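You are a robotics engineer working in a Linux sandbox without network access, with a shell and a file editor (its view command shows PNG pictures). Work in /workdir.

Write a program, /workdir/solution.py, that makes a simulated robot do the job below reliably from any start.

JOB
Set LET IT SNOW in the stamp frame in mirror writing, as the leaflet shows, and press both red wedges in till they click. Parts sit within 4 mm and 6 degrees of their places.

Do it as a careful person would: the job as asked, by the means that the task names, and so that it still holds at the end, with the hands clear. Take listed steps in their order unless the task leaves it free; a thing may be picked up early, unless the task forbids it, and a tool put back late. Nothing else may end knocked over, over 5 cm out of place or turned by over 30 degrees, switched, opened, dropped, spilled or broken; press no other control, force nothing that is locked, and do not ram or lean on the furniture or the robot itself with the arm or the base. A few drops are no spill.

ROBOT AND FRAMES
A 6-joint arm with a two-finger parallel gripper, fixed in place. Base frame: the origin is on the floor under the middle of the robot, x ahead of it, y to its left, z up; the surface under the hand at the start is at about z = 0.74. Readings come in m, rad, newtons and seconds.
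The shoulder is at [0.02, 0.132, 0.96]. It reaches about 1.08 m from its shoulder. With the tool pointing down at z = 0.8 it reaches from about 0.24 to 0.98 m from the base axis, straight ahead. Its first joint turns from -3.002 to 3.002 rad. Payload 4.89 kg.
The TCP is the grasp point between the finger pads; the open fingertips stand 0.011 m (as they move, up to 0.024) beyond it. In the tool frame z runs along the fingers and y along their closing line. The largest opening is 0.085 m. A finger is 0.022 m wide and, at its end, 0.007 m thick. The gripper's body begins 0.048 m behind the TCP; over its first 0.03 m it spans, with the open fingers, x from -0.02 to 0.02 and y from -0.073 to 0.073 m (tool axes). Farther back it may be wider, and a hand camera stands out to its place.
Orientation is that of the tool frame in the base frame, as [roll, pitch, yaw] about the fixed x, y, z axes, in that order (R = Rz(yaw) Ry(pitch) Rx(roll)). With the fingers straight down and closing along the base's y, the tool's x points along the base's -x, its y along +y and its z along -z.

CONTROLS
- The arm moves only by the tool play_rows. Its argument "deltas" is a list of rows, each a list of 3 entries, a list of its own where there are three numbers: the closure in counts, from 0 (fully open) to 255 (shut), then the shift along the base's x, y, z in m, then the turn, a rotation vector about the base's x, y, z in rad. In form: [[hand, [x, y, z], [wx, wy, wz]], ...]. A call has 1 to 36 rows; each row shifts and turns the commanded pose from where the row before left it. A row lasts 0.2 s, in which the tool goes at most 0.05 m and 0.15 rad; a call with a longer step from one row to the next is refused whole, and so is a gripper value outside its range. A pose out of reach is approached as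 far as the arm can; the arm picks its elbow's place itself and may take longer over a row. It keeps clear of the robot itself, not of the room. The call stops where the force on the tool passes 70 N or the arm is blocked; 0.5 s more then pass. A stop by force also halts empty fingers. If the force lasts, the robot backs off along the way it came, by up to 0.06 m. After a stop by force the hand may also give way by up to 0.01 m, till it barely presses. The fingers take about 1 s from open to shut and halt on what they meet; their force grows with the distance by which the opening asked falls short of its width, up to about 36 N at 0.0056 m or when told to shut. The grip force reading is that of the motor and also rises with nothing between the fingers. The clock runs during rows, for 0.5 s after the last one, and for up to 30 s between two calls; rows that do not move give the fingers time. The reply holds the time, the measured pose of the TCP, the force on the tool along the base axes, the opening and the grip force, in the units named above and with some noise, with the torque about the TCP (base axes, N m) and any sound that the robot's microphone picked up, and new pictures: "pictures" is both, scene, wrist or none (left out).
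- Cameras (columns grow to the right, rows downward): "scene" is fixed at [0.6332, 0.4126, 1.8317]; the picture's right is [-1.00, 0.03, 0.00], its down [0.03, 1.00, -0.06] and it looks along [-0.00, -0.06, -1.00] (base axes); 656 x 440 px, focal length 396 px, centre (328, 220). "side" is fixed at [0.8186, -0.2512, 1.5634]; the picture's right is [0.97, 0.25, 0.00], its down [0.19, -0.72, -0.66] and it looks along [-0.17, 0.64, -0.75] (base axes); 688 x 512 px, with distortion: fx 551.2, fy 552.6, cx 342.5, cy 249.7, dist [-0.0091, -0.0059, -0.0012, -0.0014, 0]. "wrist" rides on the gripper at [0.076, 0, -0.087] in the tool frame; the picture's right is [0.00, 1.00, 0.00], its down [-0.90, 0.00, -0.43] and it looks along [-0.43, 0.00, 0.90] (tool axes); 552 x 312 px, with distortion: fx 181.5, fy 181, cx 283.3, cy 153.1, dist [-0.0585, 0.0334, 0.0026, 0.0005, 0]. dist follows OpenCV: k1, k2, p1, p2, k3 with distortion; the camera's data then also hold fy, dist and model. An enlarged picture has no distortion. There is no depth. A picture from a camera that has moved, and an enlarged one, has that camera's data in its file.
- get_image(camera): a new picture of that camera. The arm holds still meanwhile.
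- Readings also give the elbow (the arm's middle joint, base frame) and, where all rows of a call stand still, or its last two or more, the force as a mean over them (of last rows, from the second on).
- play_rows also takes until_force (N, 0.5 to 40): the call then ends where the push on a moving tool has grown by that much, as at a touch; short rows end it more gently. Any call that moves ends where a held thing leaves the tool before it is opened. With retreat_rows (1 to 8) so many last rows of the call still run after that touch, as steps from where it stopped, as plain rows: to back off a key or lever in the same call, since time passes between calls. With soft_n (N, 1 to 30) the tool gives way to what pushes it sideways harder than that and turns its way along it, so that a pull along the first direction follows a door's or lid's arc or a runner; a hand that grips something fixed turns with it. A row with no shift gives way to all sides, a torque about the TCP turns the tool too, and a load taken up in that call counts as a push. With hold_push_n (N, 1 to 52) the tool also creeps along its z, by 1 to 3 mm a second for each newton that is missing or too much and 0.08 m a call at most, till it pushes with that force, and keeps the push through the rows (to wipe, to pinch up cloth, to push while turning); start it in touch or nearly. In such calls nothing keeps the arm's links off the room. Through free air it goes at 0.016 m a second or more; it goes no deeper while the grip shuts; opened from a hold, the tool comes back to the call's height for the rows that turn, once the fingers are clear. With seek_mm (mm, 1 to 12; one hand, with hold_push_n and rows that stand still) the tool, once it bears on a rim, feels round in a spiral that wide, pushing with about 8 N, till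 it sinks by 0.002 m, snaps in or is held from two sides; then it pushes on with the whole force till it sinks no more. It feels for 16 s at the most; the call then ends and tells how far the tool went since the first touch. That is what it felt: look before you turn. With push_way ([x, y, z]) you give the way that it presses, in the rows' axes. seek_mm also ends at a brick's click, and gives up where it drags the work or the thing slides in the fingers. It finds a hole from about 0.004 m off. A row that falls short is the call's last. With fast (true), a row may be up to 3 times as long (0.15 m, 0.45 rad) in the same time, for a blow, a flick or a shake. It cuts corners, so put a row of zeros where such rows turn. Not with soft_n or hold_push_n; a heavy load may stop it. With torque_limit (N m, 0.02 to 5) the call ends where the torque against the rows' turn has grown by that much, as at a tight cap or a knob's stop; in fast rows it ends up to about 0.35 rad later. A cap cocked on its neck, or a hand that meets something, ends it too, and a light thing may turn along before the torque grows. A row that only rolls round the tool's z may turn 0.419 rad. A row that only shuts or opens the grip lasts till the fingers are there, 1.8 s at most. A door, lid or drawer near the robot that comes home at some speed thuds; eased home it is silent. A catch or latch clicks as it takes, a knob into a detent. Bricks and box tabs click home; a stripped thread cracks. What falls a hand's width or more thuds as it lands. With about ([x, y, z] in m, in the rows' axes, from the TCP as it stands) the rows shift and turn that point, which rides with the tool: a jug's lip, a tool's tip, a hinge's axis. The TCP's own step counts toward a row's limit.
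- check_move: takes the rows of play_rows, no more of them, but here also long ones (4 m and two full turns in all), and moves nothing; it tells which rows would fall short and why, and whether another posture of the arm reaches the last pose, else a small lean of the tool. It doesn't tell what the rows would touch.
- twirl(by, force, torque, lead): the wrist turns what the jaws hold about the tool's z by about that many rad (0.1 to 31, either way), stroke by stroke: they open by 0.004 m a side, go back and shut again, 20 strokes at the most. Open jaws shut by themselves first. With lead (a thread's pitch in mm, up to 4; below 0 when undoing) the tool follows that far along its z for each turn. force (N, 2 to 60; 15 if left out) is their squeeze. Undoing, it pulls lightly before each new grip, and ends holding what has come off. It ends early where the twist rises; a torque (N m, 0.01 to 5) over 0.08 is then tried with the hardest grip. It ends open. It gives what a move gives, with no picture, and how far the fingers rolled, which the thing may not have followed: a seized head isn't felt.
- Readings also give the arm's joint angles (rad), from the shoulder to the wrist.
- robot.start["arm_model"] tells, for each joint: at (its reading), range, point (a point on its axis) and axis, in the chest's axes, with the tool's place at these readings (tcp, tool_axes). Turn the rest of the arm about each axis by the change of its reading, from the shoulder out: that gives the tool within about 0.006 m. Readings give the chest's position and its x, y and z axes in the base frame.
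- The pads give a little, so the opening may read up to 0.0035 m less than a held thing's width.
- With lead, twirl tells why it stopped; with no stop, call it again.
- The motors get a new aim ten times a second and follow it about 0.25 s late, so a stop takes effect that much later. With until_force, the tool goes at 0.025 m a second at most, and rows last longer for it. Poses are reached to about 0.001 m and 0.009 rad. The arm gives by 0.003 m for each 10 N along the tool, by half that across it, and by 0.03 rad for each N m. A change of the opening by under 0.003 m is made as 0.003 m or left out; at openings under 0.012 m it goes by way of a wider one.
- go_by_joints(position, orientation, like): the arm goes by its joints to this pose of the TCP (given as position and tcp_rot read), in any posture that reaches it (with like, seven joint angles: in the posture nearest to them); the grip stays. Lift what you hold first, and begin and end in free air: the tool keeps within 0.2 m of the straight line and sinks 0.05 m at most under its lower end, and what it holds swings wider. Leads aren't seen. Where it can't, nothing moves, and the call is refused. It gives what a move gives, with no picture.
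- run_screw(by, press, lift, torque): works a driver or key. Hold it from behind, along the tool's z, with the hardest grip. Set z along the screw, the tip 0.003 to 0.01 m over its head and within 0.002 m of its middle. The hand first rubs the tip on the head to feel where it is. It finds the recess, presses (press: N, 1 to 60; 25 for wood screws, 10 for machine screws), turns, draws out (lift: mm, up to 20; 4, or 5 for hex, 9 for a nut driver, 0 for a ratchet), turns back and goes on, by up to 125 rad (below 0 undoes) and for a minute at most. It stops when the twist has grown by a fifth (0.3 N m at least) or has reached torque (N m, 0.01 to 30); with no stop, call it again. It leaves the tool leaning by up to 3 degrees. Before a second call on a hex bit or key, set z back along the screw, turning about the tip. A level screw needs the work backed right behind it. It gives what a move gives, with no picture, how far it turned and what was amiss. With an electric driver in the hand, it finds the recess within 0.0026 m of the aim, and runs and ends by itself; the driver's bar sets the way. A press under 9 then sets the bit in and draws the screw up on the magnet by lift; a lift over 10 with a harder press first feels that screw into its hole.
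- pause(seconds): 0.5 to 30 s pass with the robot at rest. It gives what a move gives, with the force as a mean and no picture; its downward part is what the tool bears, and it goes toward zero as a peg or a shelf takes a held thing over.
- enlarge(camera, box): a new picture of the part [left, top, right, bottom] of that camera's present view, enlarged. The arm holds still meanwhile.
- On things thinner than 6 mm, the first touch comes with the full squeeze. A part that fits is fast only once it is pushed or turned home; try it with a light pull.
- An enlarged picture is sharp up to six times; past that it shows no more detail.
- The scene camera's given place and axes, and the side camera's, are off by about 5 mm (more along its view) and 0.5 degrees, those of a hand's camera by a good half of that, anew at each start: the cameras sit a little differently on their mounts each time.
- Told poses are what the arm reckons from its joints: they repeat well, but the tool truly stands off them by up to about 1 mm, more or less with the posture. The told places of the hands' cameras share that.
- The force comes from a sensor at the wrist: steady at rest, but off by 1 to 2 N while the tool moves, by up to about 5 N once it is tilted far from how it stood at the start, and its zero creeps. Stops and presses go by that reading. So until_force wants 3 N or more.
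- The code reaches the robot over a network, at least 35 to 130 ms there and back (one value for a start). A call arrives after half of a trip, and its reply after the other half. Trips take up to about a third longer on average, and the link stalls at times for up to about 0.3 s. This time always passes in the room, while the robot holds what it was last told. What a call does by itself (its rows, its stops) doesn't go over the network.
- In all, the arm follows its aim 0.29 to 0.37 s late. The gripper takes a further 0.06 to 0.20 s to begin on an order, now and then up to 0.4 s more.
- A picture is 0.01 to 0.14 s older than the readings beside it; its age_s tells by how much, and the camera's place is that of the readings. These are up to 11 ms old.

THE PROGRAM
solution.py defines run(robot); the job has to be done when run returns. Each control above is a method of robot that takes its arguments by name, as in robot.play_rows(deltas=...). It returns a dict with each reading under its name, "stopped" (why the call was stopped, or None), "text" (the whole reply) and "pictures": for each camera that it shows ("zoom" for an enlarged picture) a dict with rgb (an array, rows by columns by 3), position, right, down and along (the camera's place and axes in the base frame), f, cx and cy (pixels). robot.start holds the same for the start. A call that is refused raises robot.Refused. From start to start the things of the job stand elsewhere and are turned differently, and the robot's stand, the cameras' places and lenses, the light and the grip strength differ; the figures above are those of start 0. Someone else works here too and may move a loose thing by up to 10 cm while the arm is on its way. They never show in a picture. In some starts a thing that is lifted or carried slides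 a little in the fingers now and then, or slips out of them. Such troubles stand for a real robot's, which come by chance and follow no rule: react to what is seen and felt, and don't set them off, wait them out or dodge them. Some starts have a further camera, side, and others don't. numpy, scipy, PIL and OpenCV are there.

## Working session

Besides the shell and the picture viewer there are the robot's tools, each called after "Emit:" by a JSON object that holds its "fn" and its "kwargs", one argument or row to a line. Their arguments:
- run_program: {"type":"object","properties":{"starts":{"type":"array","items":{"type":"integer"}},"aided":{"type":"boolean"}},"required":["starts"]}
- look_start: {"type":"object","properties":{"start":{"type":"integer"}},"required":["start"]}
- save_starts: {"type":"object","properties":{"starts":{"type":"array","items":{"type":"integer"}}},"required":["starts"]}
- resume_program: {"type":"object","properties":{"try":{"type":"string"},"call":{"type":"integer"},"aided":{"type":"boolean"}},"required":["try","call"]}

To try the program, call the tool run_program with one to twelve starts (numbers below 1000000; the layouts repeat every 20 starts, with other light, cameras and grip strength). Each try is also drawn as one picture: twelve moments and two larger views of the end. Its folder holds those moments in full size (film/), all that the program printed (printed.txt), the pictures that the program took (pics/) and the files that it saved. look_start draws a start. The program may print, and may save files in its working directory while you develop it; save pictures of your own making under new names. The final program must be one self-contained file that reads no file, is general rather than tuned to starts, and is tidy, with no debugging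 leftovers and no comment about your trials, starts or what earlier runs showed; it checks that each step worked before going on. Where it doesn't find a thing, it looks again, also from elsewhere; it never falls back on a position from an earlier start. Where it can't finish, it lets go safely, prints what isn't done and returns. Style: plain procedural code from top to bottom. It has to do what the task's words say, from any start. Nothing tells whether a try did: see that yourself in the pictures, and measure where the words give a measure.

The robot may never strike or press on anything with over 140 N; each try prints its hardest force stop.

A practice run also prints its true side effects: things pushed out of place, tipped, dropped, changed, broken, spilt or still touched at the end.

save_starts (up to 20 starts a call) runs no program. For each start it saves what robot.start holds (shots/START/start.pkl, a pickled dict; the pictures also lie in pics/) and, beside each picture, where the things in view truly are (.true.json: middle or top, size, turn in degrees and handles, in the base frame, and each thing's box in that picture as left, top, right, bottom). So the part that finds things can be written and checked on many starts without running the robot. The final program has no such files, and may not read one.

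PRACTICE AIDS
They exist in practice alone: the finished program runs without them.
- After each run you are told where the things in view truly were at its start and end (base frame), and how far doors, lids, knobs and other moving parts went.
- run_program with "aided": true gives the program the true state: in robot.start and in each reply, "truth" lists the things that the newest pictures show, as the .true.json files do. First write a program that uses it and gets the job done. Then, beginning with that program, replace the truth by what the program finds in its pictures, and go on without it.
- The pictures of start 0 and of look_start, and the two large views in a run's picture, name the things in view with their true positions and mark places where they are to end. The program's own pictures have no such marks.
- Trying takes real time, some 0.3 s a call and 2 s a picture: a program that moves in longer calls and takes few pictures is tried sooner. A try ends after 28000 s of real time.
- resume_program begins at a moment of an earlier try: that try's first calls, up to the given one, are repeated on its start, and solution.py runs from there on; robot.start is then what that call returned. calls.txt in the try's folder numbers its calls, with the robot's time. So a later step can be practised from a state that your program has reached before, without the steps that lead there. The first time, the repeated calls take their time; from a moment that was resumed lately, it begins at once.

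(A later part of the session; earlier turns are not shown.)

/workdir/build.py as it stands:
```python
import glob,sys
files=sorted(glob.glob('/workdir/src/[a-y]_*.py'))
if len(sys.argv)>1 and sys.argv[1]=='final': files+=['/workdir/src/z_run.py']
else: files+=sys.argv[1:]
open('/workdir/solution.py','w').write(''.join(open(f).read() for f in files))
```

```bash
cd /workdir && cat src/f_look.py src/g_bench.py src/h_grasp.py
```

```text
# ---------------------------------------------------------------- looking

def enlarged(arm, camera, corners):
    return arm.robot.enlarge(camera=camera, box=[int(round(value)) for value in corners])["pictures"]["zoom"]


def table_colour(view, middle, half):
    """The commonest colour round the middle."""
    colours = rectified(view, pose(middle), (half, half), half / 40).reshape(-1, 3)
    tints = np.log(colours) @ TINTS / BARE[1]
    near = np.linalg.norm(tints[::37, None] - tints, axis=2) < 0.7
    return np.median(colours[near[near.sum(1).argmax()]], 0)


def scene_view(arm, camera_pose):
    """A sharp picture of the work area, put together from enlarged parts of the scene camera's view."""
    picture = arm.robot.get_image(camera="scene")["pictures"]["scene"]
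    plain = make_view(picture, camera_pose)
    middle = onto_plane(plain, plain.centre, TABLE)
    zoom = int(np.ceil(pixel_size(plain, middle) / (0.75 * MM)))
    whole = {key: zoom * picture[key] for key in ("f", "cx", "cy")}
    whole["rgb"] = cv2.resize(picture["rgb"].astype(np.float32), None, fx=zoom, fy=zoom)
    tile = plain.size / zoom
    for corner in product(range(zoom), repeat=2):
        low, high = np.floor(corner * tile).astype(int), np.minimum(np.ceil((corner + np.ones(2)) * tile).astype(int), plain.size)
        if np.linalg.norm(onto_plane(plain, np.clip(plain.centre, low, high), TABLE) - middle) < WORK_RADIUS:
            part = enlarged(arm, "scene", np.r_[low, high])
            exposure = picture["rgb"][low[1]:high[1], low[0]:high[0]].mean((0, 1)) / part["rgb"].mean((0, 1))
            scale = whole["f"] / part["f"]
            warp = np.array([[scale, 0, whole["cx"] - 0.5 - scale * (part["cx"] - 0.5)],
                             [0, scale, whole["cy"] - 0.5 - scale * (part["cy"] - 0.5)]])
            cv2.warpAffine(np.float32(part["rgb"] * exposure), warp, whole["rgb"].shape[1::-1], whole["rgb"],
                           cv2.INTER_LINEAR, cv2.BORDER_TRANSPARENT)
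    view = make_view(whole, camera_pose)
    view.rgb /= table_colour(view, middle, 0.3)
    return view


def wrist_view(arm, point, half):
    """An enlarged picture from the hand's camera that reaches at least so far round the point."""
    plain = make_view(arm.robot.start["pictures"]["wrist"], arm.tool @ arm.mount)
    span = plain.size * np.clip(2 * half / pixel_size(plain, point) / plain.size[1], 1 / 6, 1)
    low = np.clip(project(plain, point) - span / 2, 0, plain.size - span)
    view = make_view(enlarged(arm, "wrist", np.r_[low, low + span]), plain.pose, arm.table_colour)
    view.hand = [gripper(arm.tool, arm.reply["grip_width"])]
    return view


# ---------------------------------------------------------------- getting about over the table

CARRY_HEIGHT, WARY_HEIGHT = TABLE + 48 * MM, TABLE + 85 * MM


def outward(position):
    return level(heading(position - FIRST_AXIS))


def raised(arm, tool):
    """The pose lifted till the hand and its load pass over all the parts."""
    return shifted(tool, Z * max(arm.safe_height - lowest(hand(tool, 0) + load(arm, tool)), 0))


def within_reach(tool):
    """The pose leaned outward about the fingertips as far as the arm needs to get there."""
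    axis, tips = np.cross(outward(tool[:3, 3]), Z), carry(tool, Z * fingertip(0))
    leaned = [turned(tool, axis * lean * DEG, tips) for lean in range(0, 30, 3)]
    return next((one for one in leaned if reachable(one)), tool)


def pulled_back(tool, distance):
    position = tool[:3, 3] - outward(tool[:3, 3]) * np.clip(radius_of(tool[:3, 3]) - BODY_RADIUS, 0, distance)
    return downward(position, neutral_yaw(position) - wrist_angle(tool), lean_of(tool))


def travel(arm, bench, goal):
    """Goes up, and then over the parts and wide of the leaflet to the goal."""
    above = raised(arm, arm.aim)
    if above[2, 3] > arm.aim[2, 3] + 2 * MM:
        move(arm, above, step=12 * MM)
    routes = [[goal]] + [[pulled_back(above, distance), pulled_back(goal, distance), goal] for distance in (0.06, 0.15)]

    def leeway(route):
        tools = [tool for start, end in zip([above] + route, route) for tool in between(start, end, 10)]
        return min(gap([one for tool in tools for one in hand(tool, WIDE_OPEN) + load(arm, tool)], bench.leaflet), 15 * MM)

    for stop in max(routes, key=lambda route: round(leeway(route) / (3 * MM))):
        move(arm, stop)


def placed(bench):
    return contents(bench.frame, bench.seats)


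def obstacles(bench, but=None):
    loose = [part for part in bench.parts if part is not but]
    return [thing(FRAME, bench.frame)] + placed(bench) + loose + bench.trays + bench.leaflet


def in_frame(bench, position, margin=0.0):
    return bool((np.abs(carry(inverse(bench.frame), position)[:2]) < np.array([INSIDE_X, INSIDE_Y]) + margin).all())


def ground(bench, position):
    """The height of the surface under a place."""
    on_tray = any(covers(tray, position, 0) for tray in bench.trays)
    return bench.frame[2, 3] - (0 if in_frame(bench, position) else FLOOR - TRAY_FLOOR * on_tray)


def grounded(view, bench, part):
    """The part's pose moved along the line of sight till it rests on the surface."""
    sight = part.pose[:3, 3] - view.pose[:3, 3]
    return shifted(part.pose, sight / sight[2] * (ground(bench, part.pose[:3, 3]) - lowest([part])))


# ---------------------------------------------------------------- knowing where things are

FRAME_CORNERS = np.array(list(product((-85, 85), (-69, 69), (6,)))) * MM

# The last joint's angle, the TCP's height over the frame, and the frame's middle along the tool's x and y.
CALIBRATION_VIEWS = [(0, 0.14, 0.025, 0), (1.1, 0.1, 0.03, 0.04), (2.2, 0.13, 0.04, 0), (0.4, 0.08, 0.05, -0.04),
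                     (-1.1, 0.15, -0.02, -0.03), (-2.2, 0.1, 0.04, 0.03)]


def park(arm, bench, choice):
    """Takes the arm out of the scene camera's way, to the best place or a later choice."""
    view = make_view(arm.robot.start["pictures"]["scene"], bench.scene_pose)
    headings = np.clip(heading(bench.middle - FIRST_AXIS) + np.array([-40, 0, 40]) * DEG, -1.1, 1.1)
    spots = [FIRST_AXIS + BODY_RADIUS * level(angle) for angle in headings]
    spots.sort(key=lambda spot: -np.linalg.norm(
        onto_plane(view, project(view, [spot, spot + 0.3 * Z]), TABLE) - bench.middle, axis=1).min())
    spot = spots[choice % len(spots)]
    travel(arm, bench, downward(spot, neutral_yaw(spot)))


def overview(arm, bench, choice):
    """The scene camera's view with the arm out of the way, and the frame's pose in it."""
    park(arm, bench, choice)
    view = scene_view(arm, bench.scene_pose)
    frame = find_frame(view, bench.middle, 0.4, bench.seats)
    if frame is None:
        raise Setback("the frame was not found")
    bench.leaflet = find_leaflet(view, frame[:3, 3] - Z * FLOOR)
    return view, frame


def over(place, angle, height, ahead=0.0, aside=0.0):
    """A pose of the tool over a place, with the last joint at an angle."""
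    return within_reach(downward(place + Z * height, neutral_yaw(place) - angle) @ pose([-ahead, -aside, 0]))


def sight_frame(arm, bench):
    """Finds the frame from close by, and takes the table's colour from its surroundings."""
    travel(arm, bench, over(bench.frame[:3, 3], *CALIBRATION_VIEWS[0]))
    set_opening(arm, WIDE_OPEN)
    arm.table_colour = 1.0
    view = wrist_view(arm, bench.frame[:3, 3], 0.2)
    arm.table_colour = table_colour(view, bench.frame[:3, 3], 0.14)
    view.rgb /= arm.table_colour
    frame = find_frame(view, bench.frame[:3, 3], 0.12, bench.seats)
    if frame is None:
        raise Setback("the frame is not where it was seen")
    bench.frame = shifted(frame, Z * (bench.frame - frame)[2, 3])


def touch_floor(arm, bench):
    """Feels for the height of the frame's floor."""
    set_opening(arm, 0)
    tool = over(bench.frame[:3, 3], 0, fingertip(0))
    travel(arm, bench, raised(arm, tool))
    move(arm, shifted(tool, Z * 20 * MM))
    touched = feel(arm, shifted(tool, -Z * 10 * MM))
    height = lowest([gripper(arm.tool, 0)]) + 0.3 * MM
    nudge(arm, Z * 45 * MM)
    if not touched:
        raise Setback("the frame's floor was not felt")
    bench.frame[2, 3] = height


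def calibrate(arm, bench):
    """Works out how the hand's camera sits, from views of the frame all round."""
    set_opening(arm, WIDE_OPEN)
    sights = []
    for stand in CALIBRATION_VIEWS:
        travel(arm, bench, over(bench.frame[:3, 3], *stand))
        view = wrist_view(arm, bench.frame[:3, 3], 0.13)
        where = search(view, FRAME, bench.frame, resting(12 * MM, 2 * DEG, 6 * MM), (19, 19, 5, 5))
        tilts = [turn_freedom(X * DEG), turn_freedom(Y * DEG)]
        where, score = refine([view], FRAME, where, resting(3 * MM, 2 * DEG, 3 * MM) + tilts)
        if score > 0.5:
            sights.append((arm.tool, carry(inverse(view.pose) @ where, FRAME_CORNERS)))

    def corrected(change):
        return arm.mount @ pose(change[:3], change[3:6]), displaced(bench.frame, np.r_[change[6:8], 0, 0, 0, change[8]])

    def misses(change):
        mount, frame = corrected(change)
        return np.ravel([carry(tool @ mount, seen) - carry(frame, FRAME_CORNERS) for tool, seen in sights])

    if len(sights) < 4:
        raise Setback("the frame was not seen clearly")
    fit = least_squares(misses, np.zeros(9), loss="soft_l1", f_scale=0.5 * MM, x_scale=MM)
    if np.median(np.abs(fit.fun)) > 0.8 * MM:
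        raise Setback("the views of the frame do not agree")
    arm.mount, bench.frame = corrected(fit.x)


def locate_frame(arm, bench, choice):
    """Finds the frame; the first time, it also brings the hand's camera into line with the arm."""
    frame = overview(arm, bench, choice)[1]
    bench.frame = shifted(frame, Z * ((bench.frame[2, 3] if arm.calibrated else TABLE + FLOOR) - frame[2, 3]))
    sight_frame(arm, bench)
    if not arm.calibrated:
        touch_floor(arm, bench)
        calibrate(arm, bench)
        arm.calibrated = True
    check_frame(arm, bench)


def check_frame(arm, bench):
    """Corrects the frame's place by a look from where the hand is."""
    view = wrist_view(arm, bench.frame[:3, 3], 0.11)
    blockers = load(arm, arm.tool) + placed(bench)
    where = search(view, FRAME, bench.frame, resting(3 * MM, 1 * DEG), (9, 9, 3), blockers)
    where, score = refine([view], FRAME, where, resting(2 * MM, 1 * DEG), blockers)
    if score < 0.4:
        raise Setback("the frame is not where it was")
    bench.frame = where


def free_spot(view, bench):
    """A bare place on the table in front of the frame, for setting a part down."""
    middle = bench.frame[:3, 3] - Z * FLOOR
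    back = -outward(middle)
    spots = [middle + back * way + np.cross(Z, back) * side for way in (0.15, 0.18, 0.21) for side in (0, -0.06, 0.06)]

    def merit(spot):
        crowding = sum(max(0.13 - apart(part.pose, pose(spot)), 0) for part in bench.parts)
        bare = colour_share(view, pose(spot), (0.08, 0.08), BARE)
        return bare - 10 * crowding - 10 * max(BODY_RADIUS + 0.02 - radius_of(spot), 0) - abs(radius_of(spot) - 0.5)

    return max(spots, key=merit)


def wanted(bench, family):
    """How many parts of the family are neither set nor known to lie somewhere."""
    return (sum(seat.family == family and seat.filled is None for seat in bench.seats)
            - sum(part.family == family for part in bench.parts))


def look_round(arm, bench, guess):
    """The part near a guess, in whatever way it lies, from views all round it; or None."""
    place = np.r_[guess.pose[:2, 3], bench.frame[2, 3]]
    views = []
    for angle in (-2, 0, 2):
        tools = [over(place, angle + turn, 0.13, -0.02) for turn in (0, -0.5, 0.5)]
        travel(arm, bench, max(tools, key=lambda tool: min(gap(hand(tool, WIDE_OPEN), bench.leaflet), 15 * MM)))
        set_opening(arm, WIDE_OPEN)
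        views.append(wrist_view(arm, place + Z * 20 * MM, guess.shape.half.max() + 50 * MM))
    known = placed(bench) + [part for part in bench.parts if part is not guess]
    part = find_stray(views, guess, place[2] - FLOOR, known, bench.random)
    return part if part.score > 0.5 else None


def spot_parts(arm, bench, choice):
    """Adds what the scene camera shows to the known things, and gives the doubtful finds."""
    view, frame = overview(arm, bench, choice)
    if apart(frame, bench.frame) > 30 * MM or abs(rotvec_between(frame, bench.frame)[2]) > 3 * DEG:
        raise Setback("the frame has been moved")
    view.pose = bench.scene_pose = shifted(bench.scene_pose, (bench.frame - frame)[:3, 3])
    middle = bench.frame[:3, 3] - Z * FLOOR
    bench.leaflet = find_leaflet(view, middle)
    bench.trays = max(bench.trays, find_trays(view, middle), key=len)
    doubts = []
    for family, (_, _, usual, fallen) in FAMILIES.items():
        found, known = [], placed(bench) + bench.parts
        for stances in (usual, usual + fallen):
            if sum(part.score > 0.75 for part in found) < wanted(bench, family):
                found = find_parts(view, middle + Z * TRAY_FLOOR, WORK_RADIUS, family, stances, bench.leaflet, known)
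                found = [part for part in found if radius_of(part.pose[:3, 3]) > NEAREST_RADIUS]
        for part in found:
            part.pose = grounded(view, bench, part)
        sure = [part for part in found if part.score > 0.6][:wanted(bench, family)]
        bench.parts += sure
        doubts += found[len(sure):]
    bench.stage = free_spot(view, bench)
    return doubts


def survey(arm, bench, choice):
    """Finds the parts that are still to be set: from above with the arm here and there, then from close by."""
    bench.parts = []
    doubts = spot_parts(arm, bench, choice)
    for other in (choice + 1, choice + 2):
        if len(bench.trays) < 2 or any(wanted(bench, family) for family in FAMILIES):
            doubts = spot_parts(arm, bench, other) + doubts
    doubts = sorted((part for part in doubts if wanted(bench, part.family)), key=lambda part: -part.score)
    for guess in bench.handled[-1:] + doubts[:4]:
        if wanted(bench, guess.family):
            part = look_round(arm, bench, guess)
            bench.parts += [part] if part else []


# ---------------------------------------------------------------- choosing a grasp

PICK_PLAY, RELEASE_PLAY = 5 * MM, 4 * MM
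HOVER = 35 * MM


def upright(where):
    return where[2, 2] > 0.7


def grasps(part, leans):
    """The ways to take a part from above: the tool's pose, the part's pose in the tool, the way in, and a cost."""
    for turn in QUARTER_TURNS:
        square, half = part.pose @ turn, extent(part.shape, inverse(turn))
        if square[2, 2] < -0.7 and half[1] < 20 * MM:
            slides = (0, -20, 20, -40, 40) if half[0] > 30 * MM else (0,)
            relief = RELIEF * round(turn[2, 1]) * (part.shape is STAMP)
            width = 2 * half[1] + abs(relief)
            back = pose(-Z * fingertip(width))
            for depth, slide, (pitch, roll) in product((11, 7.5, 4.5), slides, leans):
                tips = square @ pose([slide * MM, relief / 2, depth * MM - half[2]], Y * pitch * DEG)
                yield SimpleNamespace(tool=tips @ pose(rotvec=X * roll * DEG) @ back, grip=inverse(tips @ back) @ part.pose,
                                      up=unit(Z - square[:3, 1] * square[2, 1]), width=width,
                                      cost=8 / depth + abs(slide) / 25 + abs(pitch) / 8 + abs(roll) / 3 + abs(relief) / MM)


PLAIN_LEANS = list(product((0, -8, 8, -16, 16), (0,))) + list(product((0,), (-5, 5, -10, 10)))
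TURNING_LEANS = list(product((-35, 35, -55, 55), (0,)))

# A bar cannot be held by its ends; let go at this tilt, it tips from its side onto its base.
TIPPING = [pose(rotvec=X * side * 44 * DEG) for side in (1, -1)]


def room(bench, part, tool, opening):
    """How far the hand stays from everything but the part."""
    things = hand(tool, opening)
    return min(lowest(things) - ground(bench, tool[:3, 3]), gap(things, obstacles(bench, part)))


def plan(bench, part, targets, leans=PLAIN_LEANS):
    """The best grasp with which the part can be taken and let go at one of the targets, or None."""
    options = []
    for grasp, target in product(grasps(part, leans), targets):
        release = target @ inverse(grasp.grip)
        if release[2, 2] < -0.5 and all(reachable(shifted(tool, Z * lift)) for tool in (grasp.tool, release) for lift in (0, HOVER)):
            twist = abs(wrist_angle(grasp.tool)) + abs(wrist_angle(release))
            sideways = abs(lean_of(release) @ np.cross(Z, outward(release[:3, 3])))
            repeats = sum(np.abs(tool - grasp.tool).max() < 0.05 and apart(tool, grasp.tool) < 5 * MM for tool in bench.tried)
            if repeats < 2:
                options.append((grasp.cost + twist / 20 + sideways / 2 + 2 * repeats, grasp, target))
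    best, least, rooms = None, np.inf, {}
    for cost, grasp, target in sorted(options, key=lambda option: option[0]):
        if cost >= least:
            break
        if id(grasp) not in rooms:
            rooms[id(grasp)] = room(bench, part, grasp.tool, grasp.width + PICK_PLAY)
        cost += max(2 - rooms[id(grasp)] / MM, 0)
        if cost < least and rooms[id(grasp)] > 0 and room(bench, part, target @ inverse(grasp.grip), grasp.width + RELEASE_PLAY) > 0:
            best, least = SimpleNamespace(**vars(grasp), target=target), cost
    return best


def on_stage(bench, part, stance):
    """Poses all round in which the part could stand on the free spot."""
    middle = bench.stage + Z * extent(part.shape, stance)[2]
    return [turned(shifted(stance, middle - stance[:3, 3]), Z * yaw * DEG) for yaw in range(0, 360, 30)]


def nearest_stance(where):
    return max(QUARTER_TURNS, key=lambda turn: turn[2, :3] @ where[2, :3])


def onward_plan(bench, part, seat):
    """A plan that brings an upright part to its seat, or turns any other part towards upright."""
    if upright(part.pose):
        turns = [UPRIGHT] if part.name in ONE_WAY_UP else [UPRIGHT, HALF_TURN]
        return plan(bench, part, [bench.frame @ seat.entry @ turn for turn in turns])
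    if part.shape is BAR:
        return plan(bench, part, [where for stance in TIPPING for where in on_stage(bench, part, stance)])
    stances = [UPRIGHT] if part.pose[2, 2] > -0.7 else [ON_FRONT, ON_FLANK]
    return plan(bench, part, [where for stance in stances for where in on_stage(bench, part, stance)], TURNING_LEANS)


def next_plan(bench, part, seat):
    """The onward plan, or else one that sets the part down where an onward plan can be made; or None.

    Without a seat, it is a plan that only takes the part to the free spot.
    """
    best = onward_plan(bench, part, seat) if seat else None
    if best is None:
        here, handy = part.pose, []
        for where in on_stage(bench, part, nearest_stance(here)):
            part.pose = where
            handy += [where] if seat is None or onward_plan(bench, part, seat) else []
        part.pose = here
        best = plan(bench, part, handy) or plan(bench, part, handy, TURNING_LEANS)
    return best


# ---------------------------------------------------------------- picking up and setting down

def inspect(arm, bench, part):
    """Brings the part's pose up to date by a look from where the hand is, or else from all round."""
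    middle, usual = part.pose[:3, 3], FAMILIES[part.family][2]
    view = wrist_view(arm, middle, np.linalg.norm(part.shape.half) + 25 * MM)
    side = min(part.pose[:3, :3].T, key=lambda axis: abs(axis[2]))
    foot = pose(np.r_[middle[:2], ground(bench, middle)], Z * heading(side))
    seen = best_fit(view, part.family, foot, usual, [thing(FRAME, bench.frame)] + placed(bench))
    if seen.score > 0.7 and abs(seen.pose[2, :3] @ part.pose[2, :3]) > 0.6:
        for other in bench.parts + bench.trays:
            other.pose = shifted(other.pose, (seen.pose[:3, 3] - middle) * [1, 1, 0] * (apart(other.pose, seen.pose) < 0.2))
    else:
        seen = look_round(arm, bench, part)
    if seen is None:
        raise Setback(f"the {part.name} is not where it was seen")
    part.pose, part.name = seen.pose, seen.name


def hover(arm, tool):
    return raised(arm, shifted(tool, Z * HOVER))


def pick(arm, bench, part, grasp):
    bench.tried.append(grasp.tool)
    near = shifted(grasp.tool, grasp.up * HOVER)
    travel(arm, bench, raised(arm, near))
    set_opening(arm, grasp.width + PICK_PLAY)
    if arm.aim[2, 3] > near[2, 3] + 10 * MM:
        move(arm, near, step=12 * MM)
    if feel(arm, grasp.tool, 5, 4 * MM):
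        raise Setback(f"the fingers met something beside the {part.name}")
    grip = inverse(arm.tool) @ grasp.tool @ grasp.grip
    grip[1, 3], grip[:3, :3] = grasp.grip[1, 3], grasp.grip[:3, :3]
    set_opening(arm, 0)
    bench.parts = [other for other in bench.parts if other is not part]
    bench.handled.append(part)
    if abs(arm.reply["grip_width"] - grasp.width) > 2 * MM:
        set_opening(arm, max(grasp.width, arm.reply["grip_width"]) + PICK_PLAY)
        raise Setback(f"the {part.name} did not come to lie between the fingers")
    arm.held = SimpleNamespace(part=part, shape=part.shape, grip=grip, width=grasp.width)
    arm.safe_height = max([CARRY_HEIGHT] + [carry(other.pose, other.shape.points)[:, 2].max() + 10 * MM for other in bench.parts])


def check_load(arm, bench):
    """Sees how the part lies between the fingers, and tells whether that could be made out."""
    where = arm.tool @ arm.held.grip
    view = wrist_view(arm, where[:3, 3], np.linalg.norm(arm.held.shape.half) + 15 * MM)
    blockers = placed(bench)
    x, y, z = arm.tool[:3, :3].T
    slips = [shift_freedom(x * 6 * MM), shift_freedom(z * 6 * MM), turn_freedom(y * 8 * DEG)]
    starts = [where, search(view, arm.held.shape, where, slips, (13, 13, 9), blockers)]
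    freedoms = [slip / 6 for slip in slips] + [shift_freedom(y * 0.5 * MM)]
    fits = [refine([view], arm.held.shape, start, freedoms, blockers) for start in starts]
    where, score = fits[fits[1][1] > fits[0][1] + 0.03]
    if score > 0.45:
        arm.held.grip = inverse(arm.tool) @ where
    return score > 0.45


def let_go(arm, play):
    """Opens the fingers a little and lifts them clear."""
    width, arm.held = max(arm.held.width, arm.reply["grip_width"]), None
    set_opening(arm, width + play)
    if abs(arm.aim[2, 1]) > 0.5:
        nudge(arm, -arm.aim[:3, 2] * 25 * MM)
    move(arm, hover(arm, arm.aim), step=8 * MM)


def set_down(arm, bench, target):
    """Puts the held part on the table."""
    part = arm.held.part
    travel(arm, bench, raised(arm, target @ inverse(arm.held.grip)))
    leeway = 8 * MM if check_load(arm, bench) else 25 * MM
    tool = target @ inverse(arm.held.grip)
    if not feel(arm, shifted(tool, Z * leeway), 5, 4 * MM):
        feel(arm, shifted(tool, -Z * leeway))
    let_go(arm, 2 * PICK_PLAY)
    part.pose = target
    bench.parts.append(part)


def take(arm, bench, part, seat):
    """Looks at the part from close by and picks it up; gives the pose that it is to be brought to."""
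    grasp = next_plan(bench, part, seat)
    travel(arm, bench, hover(arm, grasp.tool if grasp else over(part.pose[:3, 3], 0, 30 * MM)))
    set_opening(arm, WIDE_OPEN)
    inspect(arm, bench, part)
    if seat and upright(part.pose) and part.name != seat.name:
        raise Setback(f"what was taken for the {seat.name} is the {part.name}")
    grasp = next_plan(bench, part, seat)
    if grasp is None:
        neighbours = [other for other in bench.parts if other is not part and gap([part], [other]) < 20 * MM]
        if seat and neighbours:
            set_down(arm, bench, take(arm, bench, min(neighbours, key=lambda other: gap([part], [other])), None))
        raise Setback(f"there is no room to grip the {part.name}")
    pick(arm, bench, part, grasp)
    return grasp.target


def fetch(arm, bench, part, seat):
    """Gets the part into the hand in a way that suits its seat, by way of the free spot where needed."""
    for _ in range(5):
        target = take(arm, bench, part, seat)
        if in_frame(bench, target[:3, 3]):
            return target
        set_down(arm, bench, target)
    raise Setback(f"the {part.name} could not be brought upright")
```

```bash
cd /workdir && cat src/i_set.py src/z_run.py; cat dbg.py drop.py
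```

```text
# ---------------------------------------------------------------- setting the parts in the frame

PRESS_FORCES = (22, 32, 40)


def make_seat(name, x, y, entry, snugs=()):
    """A part's place in the frame in mm, the offset at which it is let down, and the ways it is then slid."""
    family = name if name in FAMILIES else "stamp"
    shape = FAMILIES[family][0]
    home = pose([x * MM, y * MM, shape.half[2]])
    return SimpleNamespace(name=name, family=family, shape=shape, home=home, entry=shifted(home, np.array(entry) * MM),
                           snugs=snugs, filled=None, confirmed=False, clicked=False)


def make_seats():
    """The places in the leaflet's order."""
    seats = []
    for row, y, bar_entry in zip(ROWS, (42, -6), [(0, -17, 0.5), (0, -10.5, 9.5)]):
        seats += [make_seat(name, 61.2 - 24 * k, y, (-1.5, -1.5, 1), [X, Y]) for k, name in enumerate(row[:0:-1])]
        seats += [make_seat(row[0], -60, y, (0, -1.5, 1), [Y]), make_seat("bar", 0, y - 24, bar_entry)]
    return seats + [make_seat("wedge", side * POCKET_X / MM, -48, (0, 0, 1.5)) for side in (1, -1)]


def lower_in(arm, bench, seat, entry):
    """Lets the held part down into the frame, a little to one side where it catches."""
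    for aside in np.array([0, -1, 1, -2, 2, -3.5]) * MM:
        if not check_load(arm, bench):
            raise Setback(f"the {seat.name} does not lie in the fingers as it did")
        tool = bench.frame @ pose(X * aside) @ entry @ inverse(arm.held.grip)
        move(arm, shifted(tool, Z * (30 * MM - lowest([thing(seat.shape, entry)]))), step=12 * MM)
        feel(arm, tool, step=2 * MM)
        if arm.tool[2, 3] - tool[2, 3] < 2.5 * MM:
            return
        nudge(arm, Z * 10 * MM)
    raise Setback(f"the {seat.name} does not go down into its place")


def fingers_at(bench, x, y, z):
    """The tool's pose with the shut fingertips at this place in the frame, broadside to the rows."""
    tools = [downward(carry(bench.frame, [x, y, z + fingertip(0)]), heading(side * bench.frame[:3, 0])) for side in (1, -1)]
    return within_reach(min(tools, key=lambda tool: abs(wrist_angle(tool))))


def push_bar(arm, bench, seat):
    """Pushes a bar up to its row with the shut fingers."""
    set_opening(arm, 0)
    behind = seat.entry[1, 3] - 19 * MM
    over_wall = behind < -INSIDE_Y + 9 * MM
    tool = fingers_at(bench, 0, behind, WALL if over_wall else 0)
    travel(arm, bench, raised(arm, tool))
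    move(arm, shifted(tool, Z * 18 * MM), step=12 * MM)
    feel(arm, shifted(tool, -Z * 3 * MM if over_wall else Z * 8 * MM))
    if over_wall:
        nudge(arm, Z * 1 * MM)
    feel(arm, shifted(arm.aim, bench.frame[:3, 1] * (seat.home[1, 3] - behind - 12 * MM)), 7, 2 * MM)
    nudge(arm, -bench.frame[:3, 1] * 5 * MM)
    move(arm, hover(arm, arm.aim), step=12 * MM)


def see_seat(arm, bench, seat):
    """Tells whether the right part sits in the seat the right way round, and notes its pose."""
    home = bench.frame @ seat.home
    view = wrist_view(arm, home[:3, 3], np.linalg.norm(seat.shape.half) + 15 * MM)
    blockers = [thing(FRAME, bench.frame)] + contents(bench.frame, [other for other in bench.seats if other is not seat])
    where, score = refine([view], seat.shape, bench.frame @ seat.filled, resting(1 * MM, 2 * DEG), blockers)
    if seat.family == "bar" and score < 0.5 and seat.confirmed:
        # Hemmed in by the rows, a bar shows no edges of its own and is known by its colour.
        where, score = bench.frame @ seat.filled, 0.7
    part = judged(view, seat.family, where, score, blockers)
    squareness = part.pose[:3, 0] @ home[:3, 0]
    sits = (part.score > (0.3 if seat.confirmed else 0.45) and part.name == seat.name and apart(part.pose, home) < 3 * MM
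            and (squareness if seat.name in ONE_WAY_UP else abs(squareness)) > np.cos(5 * DEG))
    if sits:
        seat.filled, seat.confirmed = inverse(bench.frame) @ part.pose, True
    return sits


def review(arm, bench):
    """Looks over the filled seats from above, and gives those that are amiss from every side."""
    amiss = [seat for seat in bench.seats if seat.filled is not None]
    for angle in (0, 1.6, -1.6):
        if amiss:
            travel(arm, bench, over(bench.frame[:3, 3], angle, 0.13, 0.025))
            set_opening(arm, WIDE_OPEN)
            check_frame(arm, bench)
            amiss = [seat for seat in amiss if not see_seat(arm, bench, seat)]
    return amiss


def put_in(arm, bench, seat, target):
    """Sets the held part in its seat and checks that it sits there."""
    entry = inverse(bench.frame) @ target
    travel(arm, bench, raised(arm, target @ inverse(arm.held.grip)))
    check_frame(arm, bench)
    lower_in(arm, bench, seat, entry)
    seat.filled, seat.confirmed = seat.home, False
    for way in seat.snugs:
        feel(arm, shifted(arm.aim, bench.frame[:3, :3] @ way * 5 * MM), step=0.8 * MM)
    let_go(arm, RELEASE_PLAY)
    for _ in range(3 if seat.family == "bar" else 1):
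        if seat.family == "bar":
            push_bar(arm, bench, seat)
        set_opening(arm, WIDE_OPEN)
        if see_seat(arm, bench, seat) or not review(arm, bench):
            return
    raise Setback(f"the {seat.name} does not sit in its place")


def press_wedge(arm, bench, seat):
    """Presses a wedge down with the shut fingers till it clicks."""
    set_opening(arm, 0)
    above = (*seat.filled[:2, 3], 2 * seat.shape.half[2])
    travel(arm, bench, raised(arm, fingers_at(bench, *above)))
    check_frame(arm, bench)
    tool = fingers_at(bench, *above)
    move(arm, shifted(tool, Z * 12 * MM), step=12 * MM)
    for force in PRESS_FORCES:
        feel(arm, shifted(tool, -Z * 15 * MM), force)
        sunk = force == PRESS_FORCES[-1] and arm.tool[2, 3] < tool[2, 3] + 0.3 * MM
        seat.clicked = "snap" in str(arm.reply.get("heard")) or sunk
        if seat.clicked:
            break
    nudge(arm, Z * 30 * MM)
    if not seat.clicked:
        raise Setback("the wedge did not click")


def fill(arm, bench, seat):
    fitting = ([part for part in bench.parts if part.name == seat.name]
               or [part for part in bench.parts if part.family == seat.family and not upright(part.pose)])
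    if not fitting:
        raise Setback(f"the {seat.name} was not found")
    latest = bench.handled[-1].pose if bench.handled else bench.frame
    put_in(arm, bench, seat, fetch(arm, bench, min(fitting, key=lambda part: apart(part.pose, latest)), seat))


# ---------------------------------------------------------------- the job

ATTEMPTS = 20


def put_aside(arm, bench):
    """Empties the hand onto the free spot."""
    if arm.held:
        part = arm.held.part
        poses = on_stage(bench, part, nearest_stance(part.pose))
        set_down(arm, bench, min(poses, key=lambda where: abs(wrist_angle(where @ inverse(arm.held.grip)))))


def take_stock(arm, bench, choice):
    """Finds the loose parts, and takes out of the frame whatever does not sit rightly in it."""
    for _ in range(5):
        arm.safe_height = WARY_HEIGHT
        survey(arm, bench, choice)
        strays = [part for part in bench.parts if in_frame(bench, part.pose[:3, 3], 12 * MM)]
        if strays:
            set_down(arm, bench, take(arm, bench, max(strays, key=lambda part: part.pose[2, 3]), None))
            continue
        amiss = review(arm, bench)
        if not amiss:
            return
        for seat in amiss:
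            seat.filled = None
            bench.handled.append(SimpleNamespace(family=seat.family, shape=seat.shape, pose=bench.frame @ seat.home))
    raise Setback("the frame could not be cleared")


def do_job(arm, bench, choice):
    """Does what is left of the job, beginning with a fresh look at everything."""
    put_aside(arm, bench)
    locate_frame(arm, bench, choice)
    if not any(seat.clicked for seat in bench.seats):
        take_stock(arm, bench, choice)
        for seat in bench.seats:
            if seat.filled is None:
                fill(arm, bench, seat)
        if review(arm, bench):
            raise Setback("not every part sits in its place")
    for seat in bench.seats:
        if seat.family == "wedge" and not seat.clicked:
            press_wedge(arm, bench, seat)
    return review(arm, bench)


def withdraw(arm, bench):
    """Sets down whatever is in the hand, and takes the arm clear."""
    for choice in range(3):
        try:
            put_aside(arm, bench)
            return park(arm, bench, choice)
        except (Setback, arm.robot.Refused) as setback:
            print(f"Setback: {setback}.")


def run(robot):
    pictures = robot.start["pictures"]
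    arm = SimpleNamespace(robot=robot, closure=0, held=None, table_colour=1.0, calibrated=False, safe_height=WARY_HEIGHT)
    take_readings(arm, robot.start)
    arm.aim = arm.tool
    arm.mount = inverse(arm.tool) @ told_pose(pictures["wrist"])
    scene = make_view(pictures["scene"], told_pose(pictures["scene"]))
    bench = SimpleNamespace(scene_pose=scene.pose, middle=onto_plane(scene, scene.centre, TABLE), seats=make_seats(),
                            leaflet=[], trays=[], handled=[], tried=[], random=np.random.default_rng(0))
    amiss = []
    for attempt in range(ATTEMPTS):
        try:
            amiss = do_job(arm, bench, attempt)
            break
        except (Setback, robot.Refused) as setback:
            print(f"Setback: {setback}.")
            arm.safe_height = WARY_HEIGHT
    withdraw(arm, bench)
    undone = [f"the {seat.name} is not in its place" for seat in bench.seats if seat.filled is None]
    undone += [f"the {seat.name} may be out of place" for seat in amiss]
    undone += ["a wedge has not clicked" for seat in bench.seats if seat.family == "wedge" and not seat.clicked]
    print(f"Not done: {'; '.join(undone)}." if undone else "LET IT SNOW is set and both wedges have clicked.")


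# ======== development only ========
import warnings; warnings.simplefilter("ignore",UserWarning)
import time, functools, pickle, traceback
np.set_printoptions(precision=1,suppress=True,linewidth=200)
_G=SimpleNamespace(arm=None,bench=None,f=open("trace.txt","w"),views=[],truth=None)
def _log(*a): print("%6.1f"%(_G.arm.reply["clock"] if _G.arm else 0),*a,file=_G.f,flush=True)
def _p(T): return "[%.1f %.1f %.1f | %.1f %.1f %.1f]"%(*T[:3,3]/MM,*Rotation.from_matrix(T[:3,:3]).as_euler("xyz",degrees=True))
def _wrap(name,after=None,before=None):
    f=globals()[name]
    @functools.wraps(f)
    def g(*a,**k):
        if a and hasattr(a[0],"robot"): _G.arm=a[0]
        if len(a)>1 and hasattr(a[1],"seats"): _G.bench=a[1]
        b=before(*a,**k) if before else None
        try: r=f(*a,**k)
        except Exception as e:
            if not getattr(e,"_seen",0): _log("!!",name,type(e).__name__,e,"#%d"%getattr(_G,"n",0)); e._seen=1; _G.sb=getattr(_G,"sb",0)+1; pickle.dump((_G.bench,{k:v for k,v in vars(_G.arm).items() if k not in("robot","reply")}),open("state%d.pkl"%_G.sb,"wb"))
            raise
        if after: after(r,b,*a,**k)
        return r
    globals()[name]=g
def _true(where):
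    T=_G.truth or []
    if not T: return ""
    t=min(T,key=lambda t:np.linalg.norm(np.array(t["centre"])-where[:3,3]))
    return "vs %s d=%s yaw %.1f"%(t["name"],(where[:3,3]-t["centre"])/MM,(heading(where[:3,0])/DEG-t["yaw"]+90)%180-90)
_en=enlarged
def enlarged(arm,camera,corners):
    r=arm.robot.enlarge(camera=camera,box=[int(round(v)) for v in corners]); _G.truth=r.get("truth") or _G.truth; _G.n=getattr(_G,"n",0)+1; _G.pic=r["pictures"]["zoom"]
    return r["pictures"]["zoom"]
_rf=refine
def refine(views,shape,where,freedoms,blockers=()):
    r=_rf(views,shape,where,freedoms,blockers); _G.score=r[1]; _G.last=(views[0].pose,shape,r[0]); return r
def _keep(tag,shape,where):
    _G.views.append((tag,_G.n,{k:(cv2.imencode(".jpg",v[...,::-1],[1,96])[1] if k=="rgb" else v) for k,v in _G.pic.items()},_G.last[0],[k for k in("STAMP","BLANK","BAR","WEDGE","FRAME") if globals()[k] is shape][0],where,_G.arm.tool,_G.arm.reply["grip_width"],_G.arm.table_colour,getattr(_G.bench,"frame",None),[s.filled for s in _G.bench.seats]))
    return "#%d"%_G.n
_wrap("sight_frame",lambda r,b,arm,bench:_log("sight",_p(bench.frame),arm.table_colour,_true(bench.frame)))
_wrap("touch_floor",lambda r,b,arm,bench:_log("floor",bench.frame[2,3]/MM))
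_ls=least_squares
def least_squares(*a,**k):
    r=_ls(*a,**k); _log("calib n",len(r.fun)//12,"median %.2f max %.2f"%(np.median(np.abs(r.fun))/MM,np.abs(r.fun).max()/MM),r.x/MM); return r
_wrap("calibrate",lambda r,b,arm,bench:_log("calibrated",_p(bench.frame),_p(arm.mount),_true(bench.frame)))
_wrap("survey",lambda r,b,arm,bench,*a,**k:_log("survey",*["%s:%.2f"%(p.name[:3],p.score) for p in bench.parts],"trays",len(bench.trays),"leaflet",len(bench.leaflet),"stage",bench.stage/MM))
_wrap("fill",None,lambda arm,bench,seat:_log("== fill",seat.name,_p(seat.home)))
_wrap("next_plan",lambda r,b,bench,part,seat:_log(" NO PLAN",_p(part.pose)) if r is None else _log(" plan %.1fs"%(time.process_time()-b),"grip",_p(r.grip),"cost %.1f w %.0f room %.1f wrist %.1f"%(r.cost,r.width/MM,room(bench,part,r.tool,r.width+PICK_PLAY)/MM,wrist_angle(r.tool)),"seat" if in_frame(bench,r.target[:3,3]) else "STAGE"),lambda *a:time.process_time())
_wrap("inspect",lambda r,b,arm,bench,part:_log(" inspect",_keep("inspect",part.shape,part.pose),part.name,"%.2f"%_G.best.score,_p(part.pose),"moved",(part.pose-b)[:3,3]/MM,_true(part.pose)),lambda arm,bench,part:part.pose)
_wrap("pick",lambda r,b,arm,*a:_log(" picked w %.1f"%(arm.reply["grip_width"]/MM),arm.reply["wrist_force"]))
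_wrap("check_load",lambda r,b,arm,bench:_log(" load",_keep("load",arm.held.shape,arm.tool@arm.held.grip),"%.2f"%_G.score if r else "BAD","d",(arm.held.grip-b)[:3,3]/MM,rotvec_between(b,arm.held.grip)/DEG,_true(arm.tool@arm.held.grip)),lambda arm,bench:arm.held.grip)
_wrap("check_frame",lambda r,b,arm,bench:_log(" frame",_keep("frame",FRAME,bench.frame),"%.2f"%_G.score,"d",_p(inverse(b)@bench.frame)),lambda arm,bench:bench.frame)
def _feel(r,b,arm,goal,*a,**k):
    F=_G.bench.frame; R=F[:3,:3].T
    _log("  feel",r,"short",R@(goal-arm.tool)[:3,3]/MM,"F",R@arm.reply["wrist_force"],"held "+_p(inverse(F)@arm.tool@arm.held.grip) if arm.held else "tips %s"%(carry(inverse(F)@arm.tool,Z*fingertip(0))/MM))
_wrap("feel",_feel)
_jd=judged
def judged(*a):
    r=_jd(*a); _G.part=r; return r
_bf=best_fit
def best_fit(*a):
    r=_bf(*a); _G.best=r; return r
def _seat(r,b,arm,bench,seat):
    tag=_keep("seat",seat.shape,_G.part.pose); t="%s %s %.2f/%.2f"%(seat.name,tag,_G.score,_G.part.score)
    if getattr(_G,"rev",None) is not None and r: _G.rev.append("%s%s:%.2f"%(seat.name[:2],tag,_G.part.score))
    else: _log(" seat",t,r,_G.part.name,_p(inverse(bench.frame@seat.home)@_G.part.pose),_true(_G.part.pose))
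_wrap("see_seat",_seat)
def _rev0(*a): _G.rev=[]
def _rev(r,*a): _log("review",*_G.rev,"AMISS" if r else "",[s.name for s in r]); _G.rev=None
_wrap("review",_rev,_rev0)
def _stray(r,b,views,guess,floor,known,random):
    _G.strays=getattr(_G,"strays",0)+1
    pickle.dump(([dict(vars(v),rgb=v.rgb.astype(np.float16)) for v in views],guess.family,guess.pose,floor,known,r.pose,_G.truth,_G.bench.frame),open("stray%d.pkl"%_G.strays,"wb"))
    _log(" STRAY%d %.1fs"%(_G.strays,time.process_time()-b),guess.family,r.name,"%.2f"%r.score,_p(r.pose),_true(r.pose))
_wrap("find_stray",_stray,lambda *a:time.process_time())
_wrap("take"); _wrap("do_job"); _wrap("press_wedge")
def _play(r,b,arm,*a,**k):
    x={k:v for k,v in arm.reply.items() if "sound" in k or "hear" in k}
    if x or (not r and "as much as was asked" not in str(arm.reply["stopped"])): _log("  play",r,x,arm.reply["stopped"],arm.reply["position"] if not r else "")
_wrap("play",_play)
_wrap("move")
def _scene(r,b,arm,*a):
    _G.scenes=getattr(_G,"scenes",0)+1
    pickle.dump((cv2.imencode(".jpg",np.uint8(np.clip(r.rgb[...,::-1]*100,0,255)),[1,97,cv2.IMWRITE_JPEG_SAMPLING_FACTOR,cv2.IMWRITE_JPEG_SAMPLING_FACTOR_444])[1],r.pose,r.f,r.centre,getattr(_G.bench,"frame",None)),open("scene%d.pkl"%_G.scenes,"wb"))
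_wrap("scene_view",_scene)
_wrap("overview")
_run=run
def run(robot):
    try: _run(robot)
    except Exception: _log(traceback.format_exc()); print("CRASH")
    pickle.dump(_G.views,open("views.pkl","wb"))


# ======== development only: parts are let fall on the way, to practise recovery ========
_rng=np.random.default_rng()
_move=move
def move(arm,goal,step=0.04):
    if arm.held and step>0.03 and np.linalg.norm((goal-arm.aim)[:2,3])>0.08 and _rng.random()<0.3 and getattr(_G,"drops",0)<5:
        _G.drops=getattr(_G,"drops",0)+1
        P=path(arm.aim,goal,step); k=max(2,int(round(len(P)*_rng.uniform(0.3,1)**0.6))); P=P[:k]
        c=int((85.4*MM-arm.held.width-12*MM)/(0.334*MM))
        rows=[[255 if i<k-1 else c,(b-a)[:3,3].tolist(),rotvec_between(a,b).tolist()] for i,(a,b) in enumerate(zip([arm.aim]+P,P))]
        take_readings(arm,arm.robot.play_rows(deltas=rows)); arm.aim=arm.tool
        arm.held.part.pose=arm.tool@arm.held.grip
        _log("DROP",arm.held.part.name,_p(inverse(_G.bench.frame)@arm.held.part.pose)); arm.closure=c; arm.held=None
        raise Setback("let fall")
    _move(arm,goal,step)
```

```bash
cd /workdir && cat t13.py && python3 build.py final && python3 t13.py 2>&1 | tail -20; python3 build.py src/z_run.py dbg.py && tail -3 solution.py
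```

```text
exec(open('/workdir/dev.py').read())
import __main__
bench,a=pickle.load(open('/workdir/runs/024_start57/state5.pkl','rb'))
for s in bench.seats: s.shape=FAMILIES[s.family][0]
for p in bench.parts: p.shape=FAMILIES[p.family][0]
seat=bench.seats[6]; seat.filled=None
for yaw in range(0,360,45):
  for st in (ON_FRONT,):
    part=SimpleNamespace(name='bar',family='bar',shape=BAR,pose=pose([.48,.28,.7485],Z*yaw*DEG)@st)
    t=time.time(); p=next_plan(bench,part,seat)
    print(yaw,p and (p.cost,p.target[2,:3],(p.target@inverse(p.grip))[:3,2],room(bench,part,p.target@inverse(p.grip),p.width+RELEASE_PLAY)),time.time()-t)
0 (1.0666666666666667, array([0.   , 0.695, 0.719]), array([ 0.36 , -0.623, -0.695]), np.float64(0.00037982539844405583)) 1.6664867401123047
45 (1.0666666666666667, array([0.   , 0.695, 0.719]), array([ 0.36 , -0.623, -0.695]), np.float64(0.00037982539844405583)) 2.0211308002471924
90 (1.0666666666666667, array([0.   , 0.695, 0.719]), array([ 0.36 , -0.623, -0.695]), np.float64(0.00037982539844416685)) 2.1651413440704346
135 (1.0666666666666667, array([0.   , 0.695, 0.719]), array([-0.36 ,  0.623, -0.695]), np.float64(0.00037982539844416685)) 2.1648318767547607
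180 (1.0666666666666667, array([0.   , 0.695, 0.719]), array([-0.36 ,  0.623, -0.695]), np.float64(0.00037982539844416685)) 1.6810951232910156
225 (1.0666666666666667, array([0.   , 0.695, 0.719]), array([-0.36 ,  0.623, -0.695]), np.float64(0.00037982539844416685)) 2.010838031768799
270 (1.0666666666666667, array([0.   , 0.695, 0.719]), array([-0.36 ,  0.623, -0.695]), np.float64(0.00037982539844416685)) 2.1380820274353027
315 (1.0666666666666667, array([0.   , 0.695, 0.719]), array([ 0.36 , -0.623, -0.695]), np.float64(0.00037982539844416685)) 2.119206666946411
    try: _run(robot)
    except Exception: _log(traceback.format_exc()); print("CRASH")
    pickle.dump(_G.views,open("views.pkl","wb"))
```

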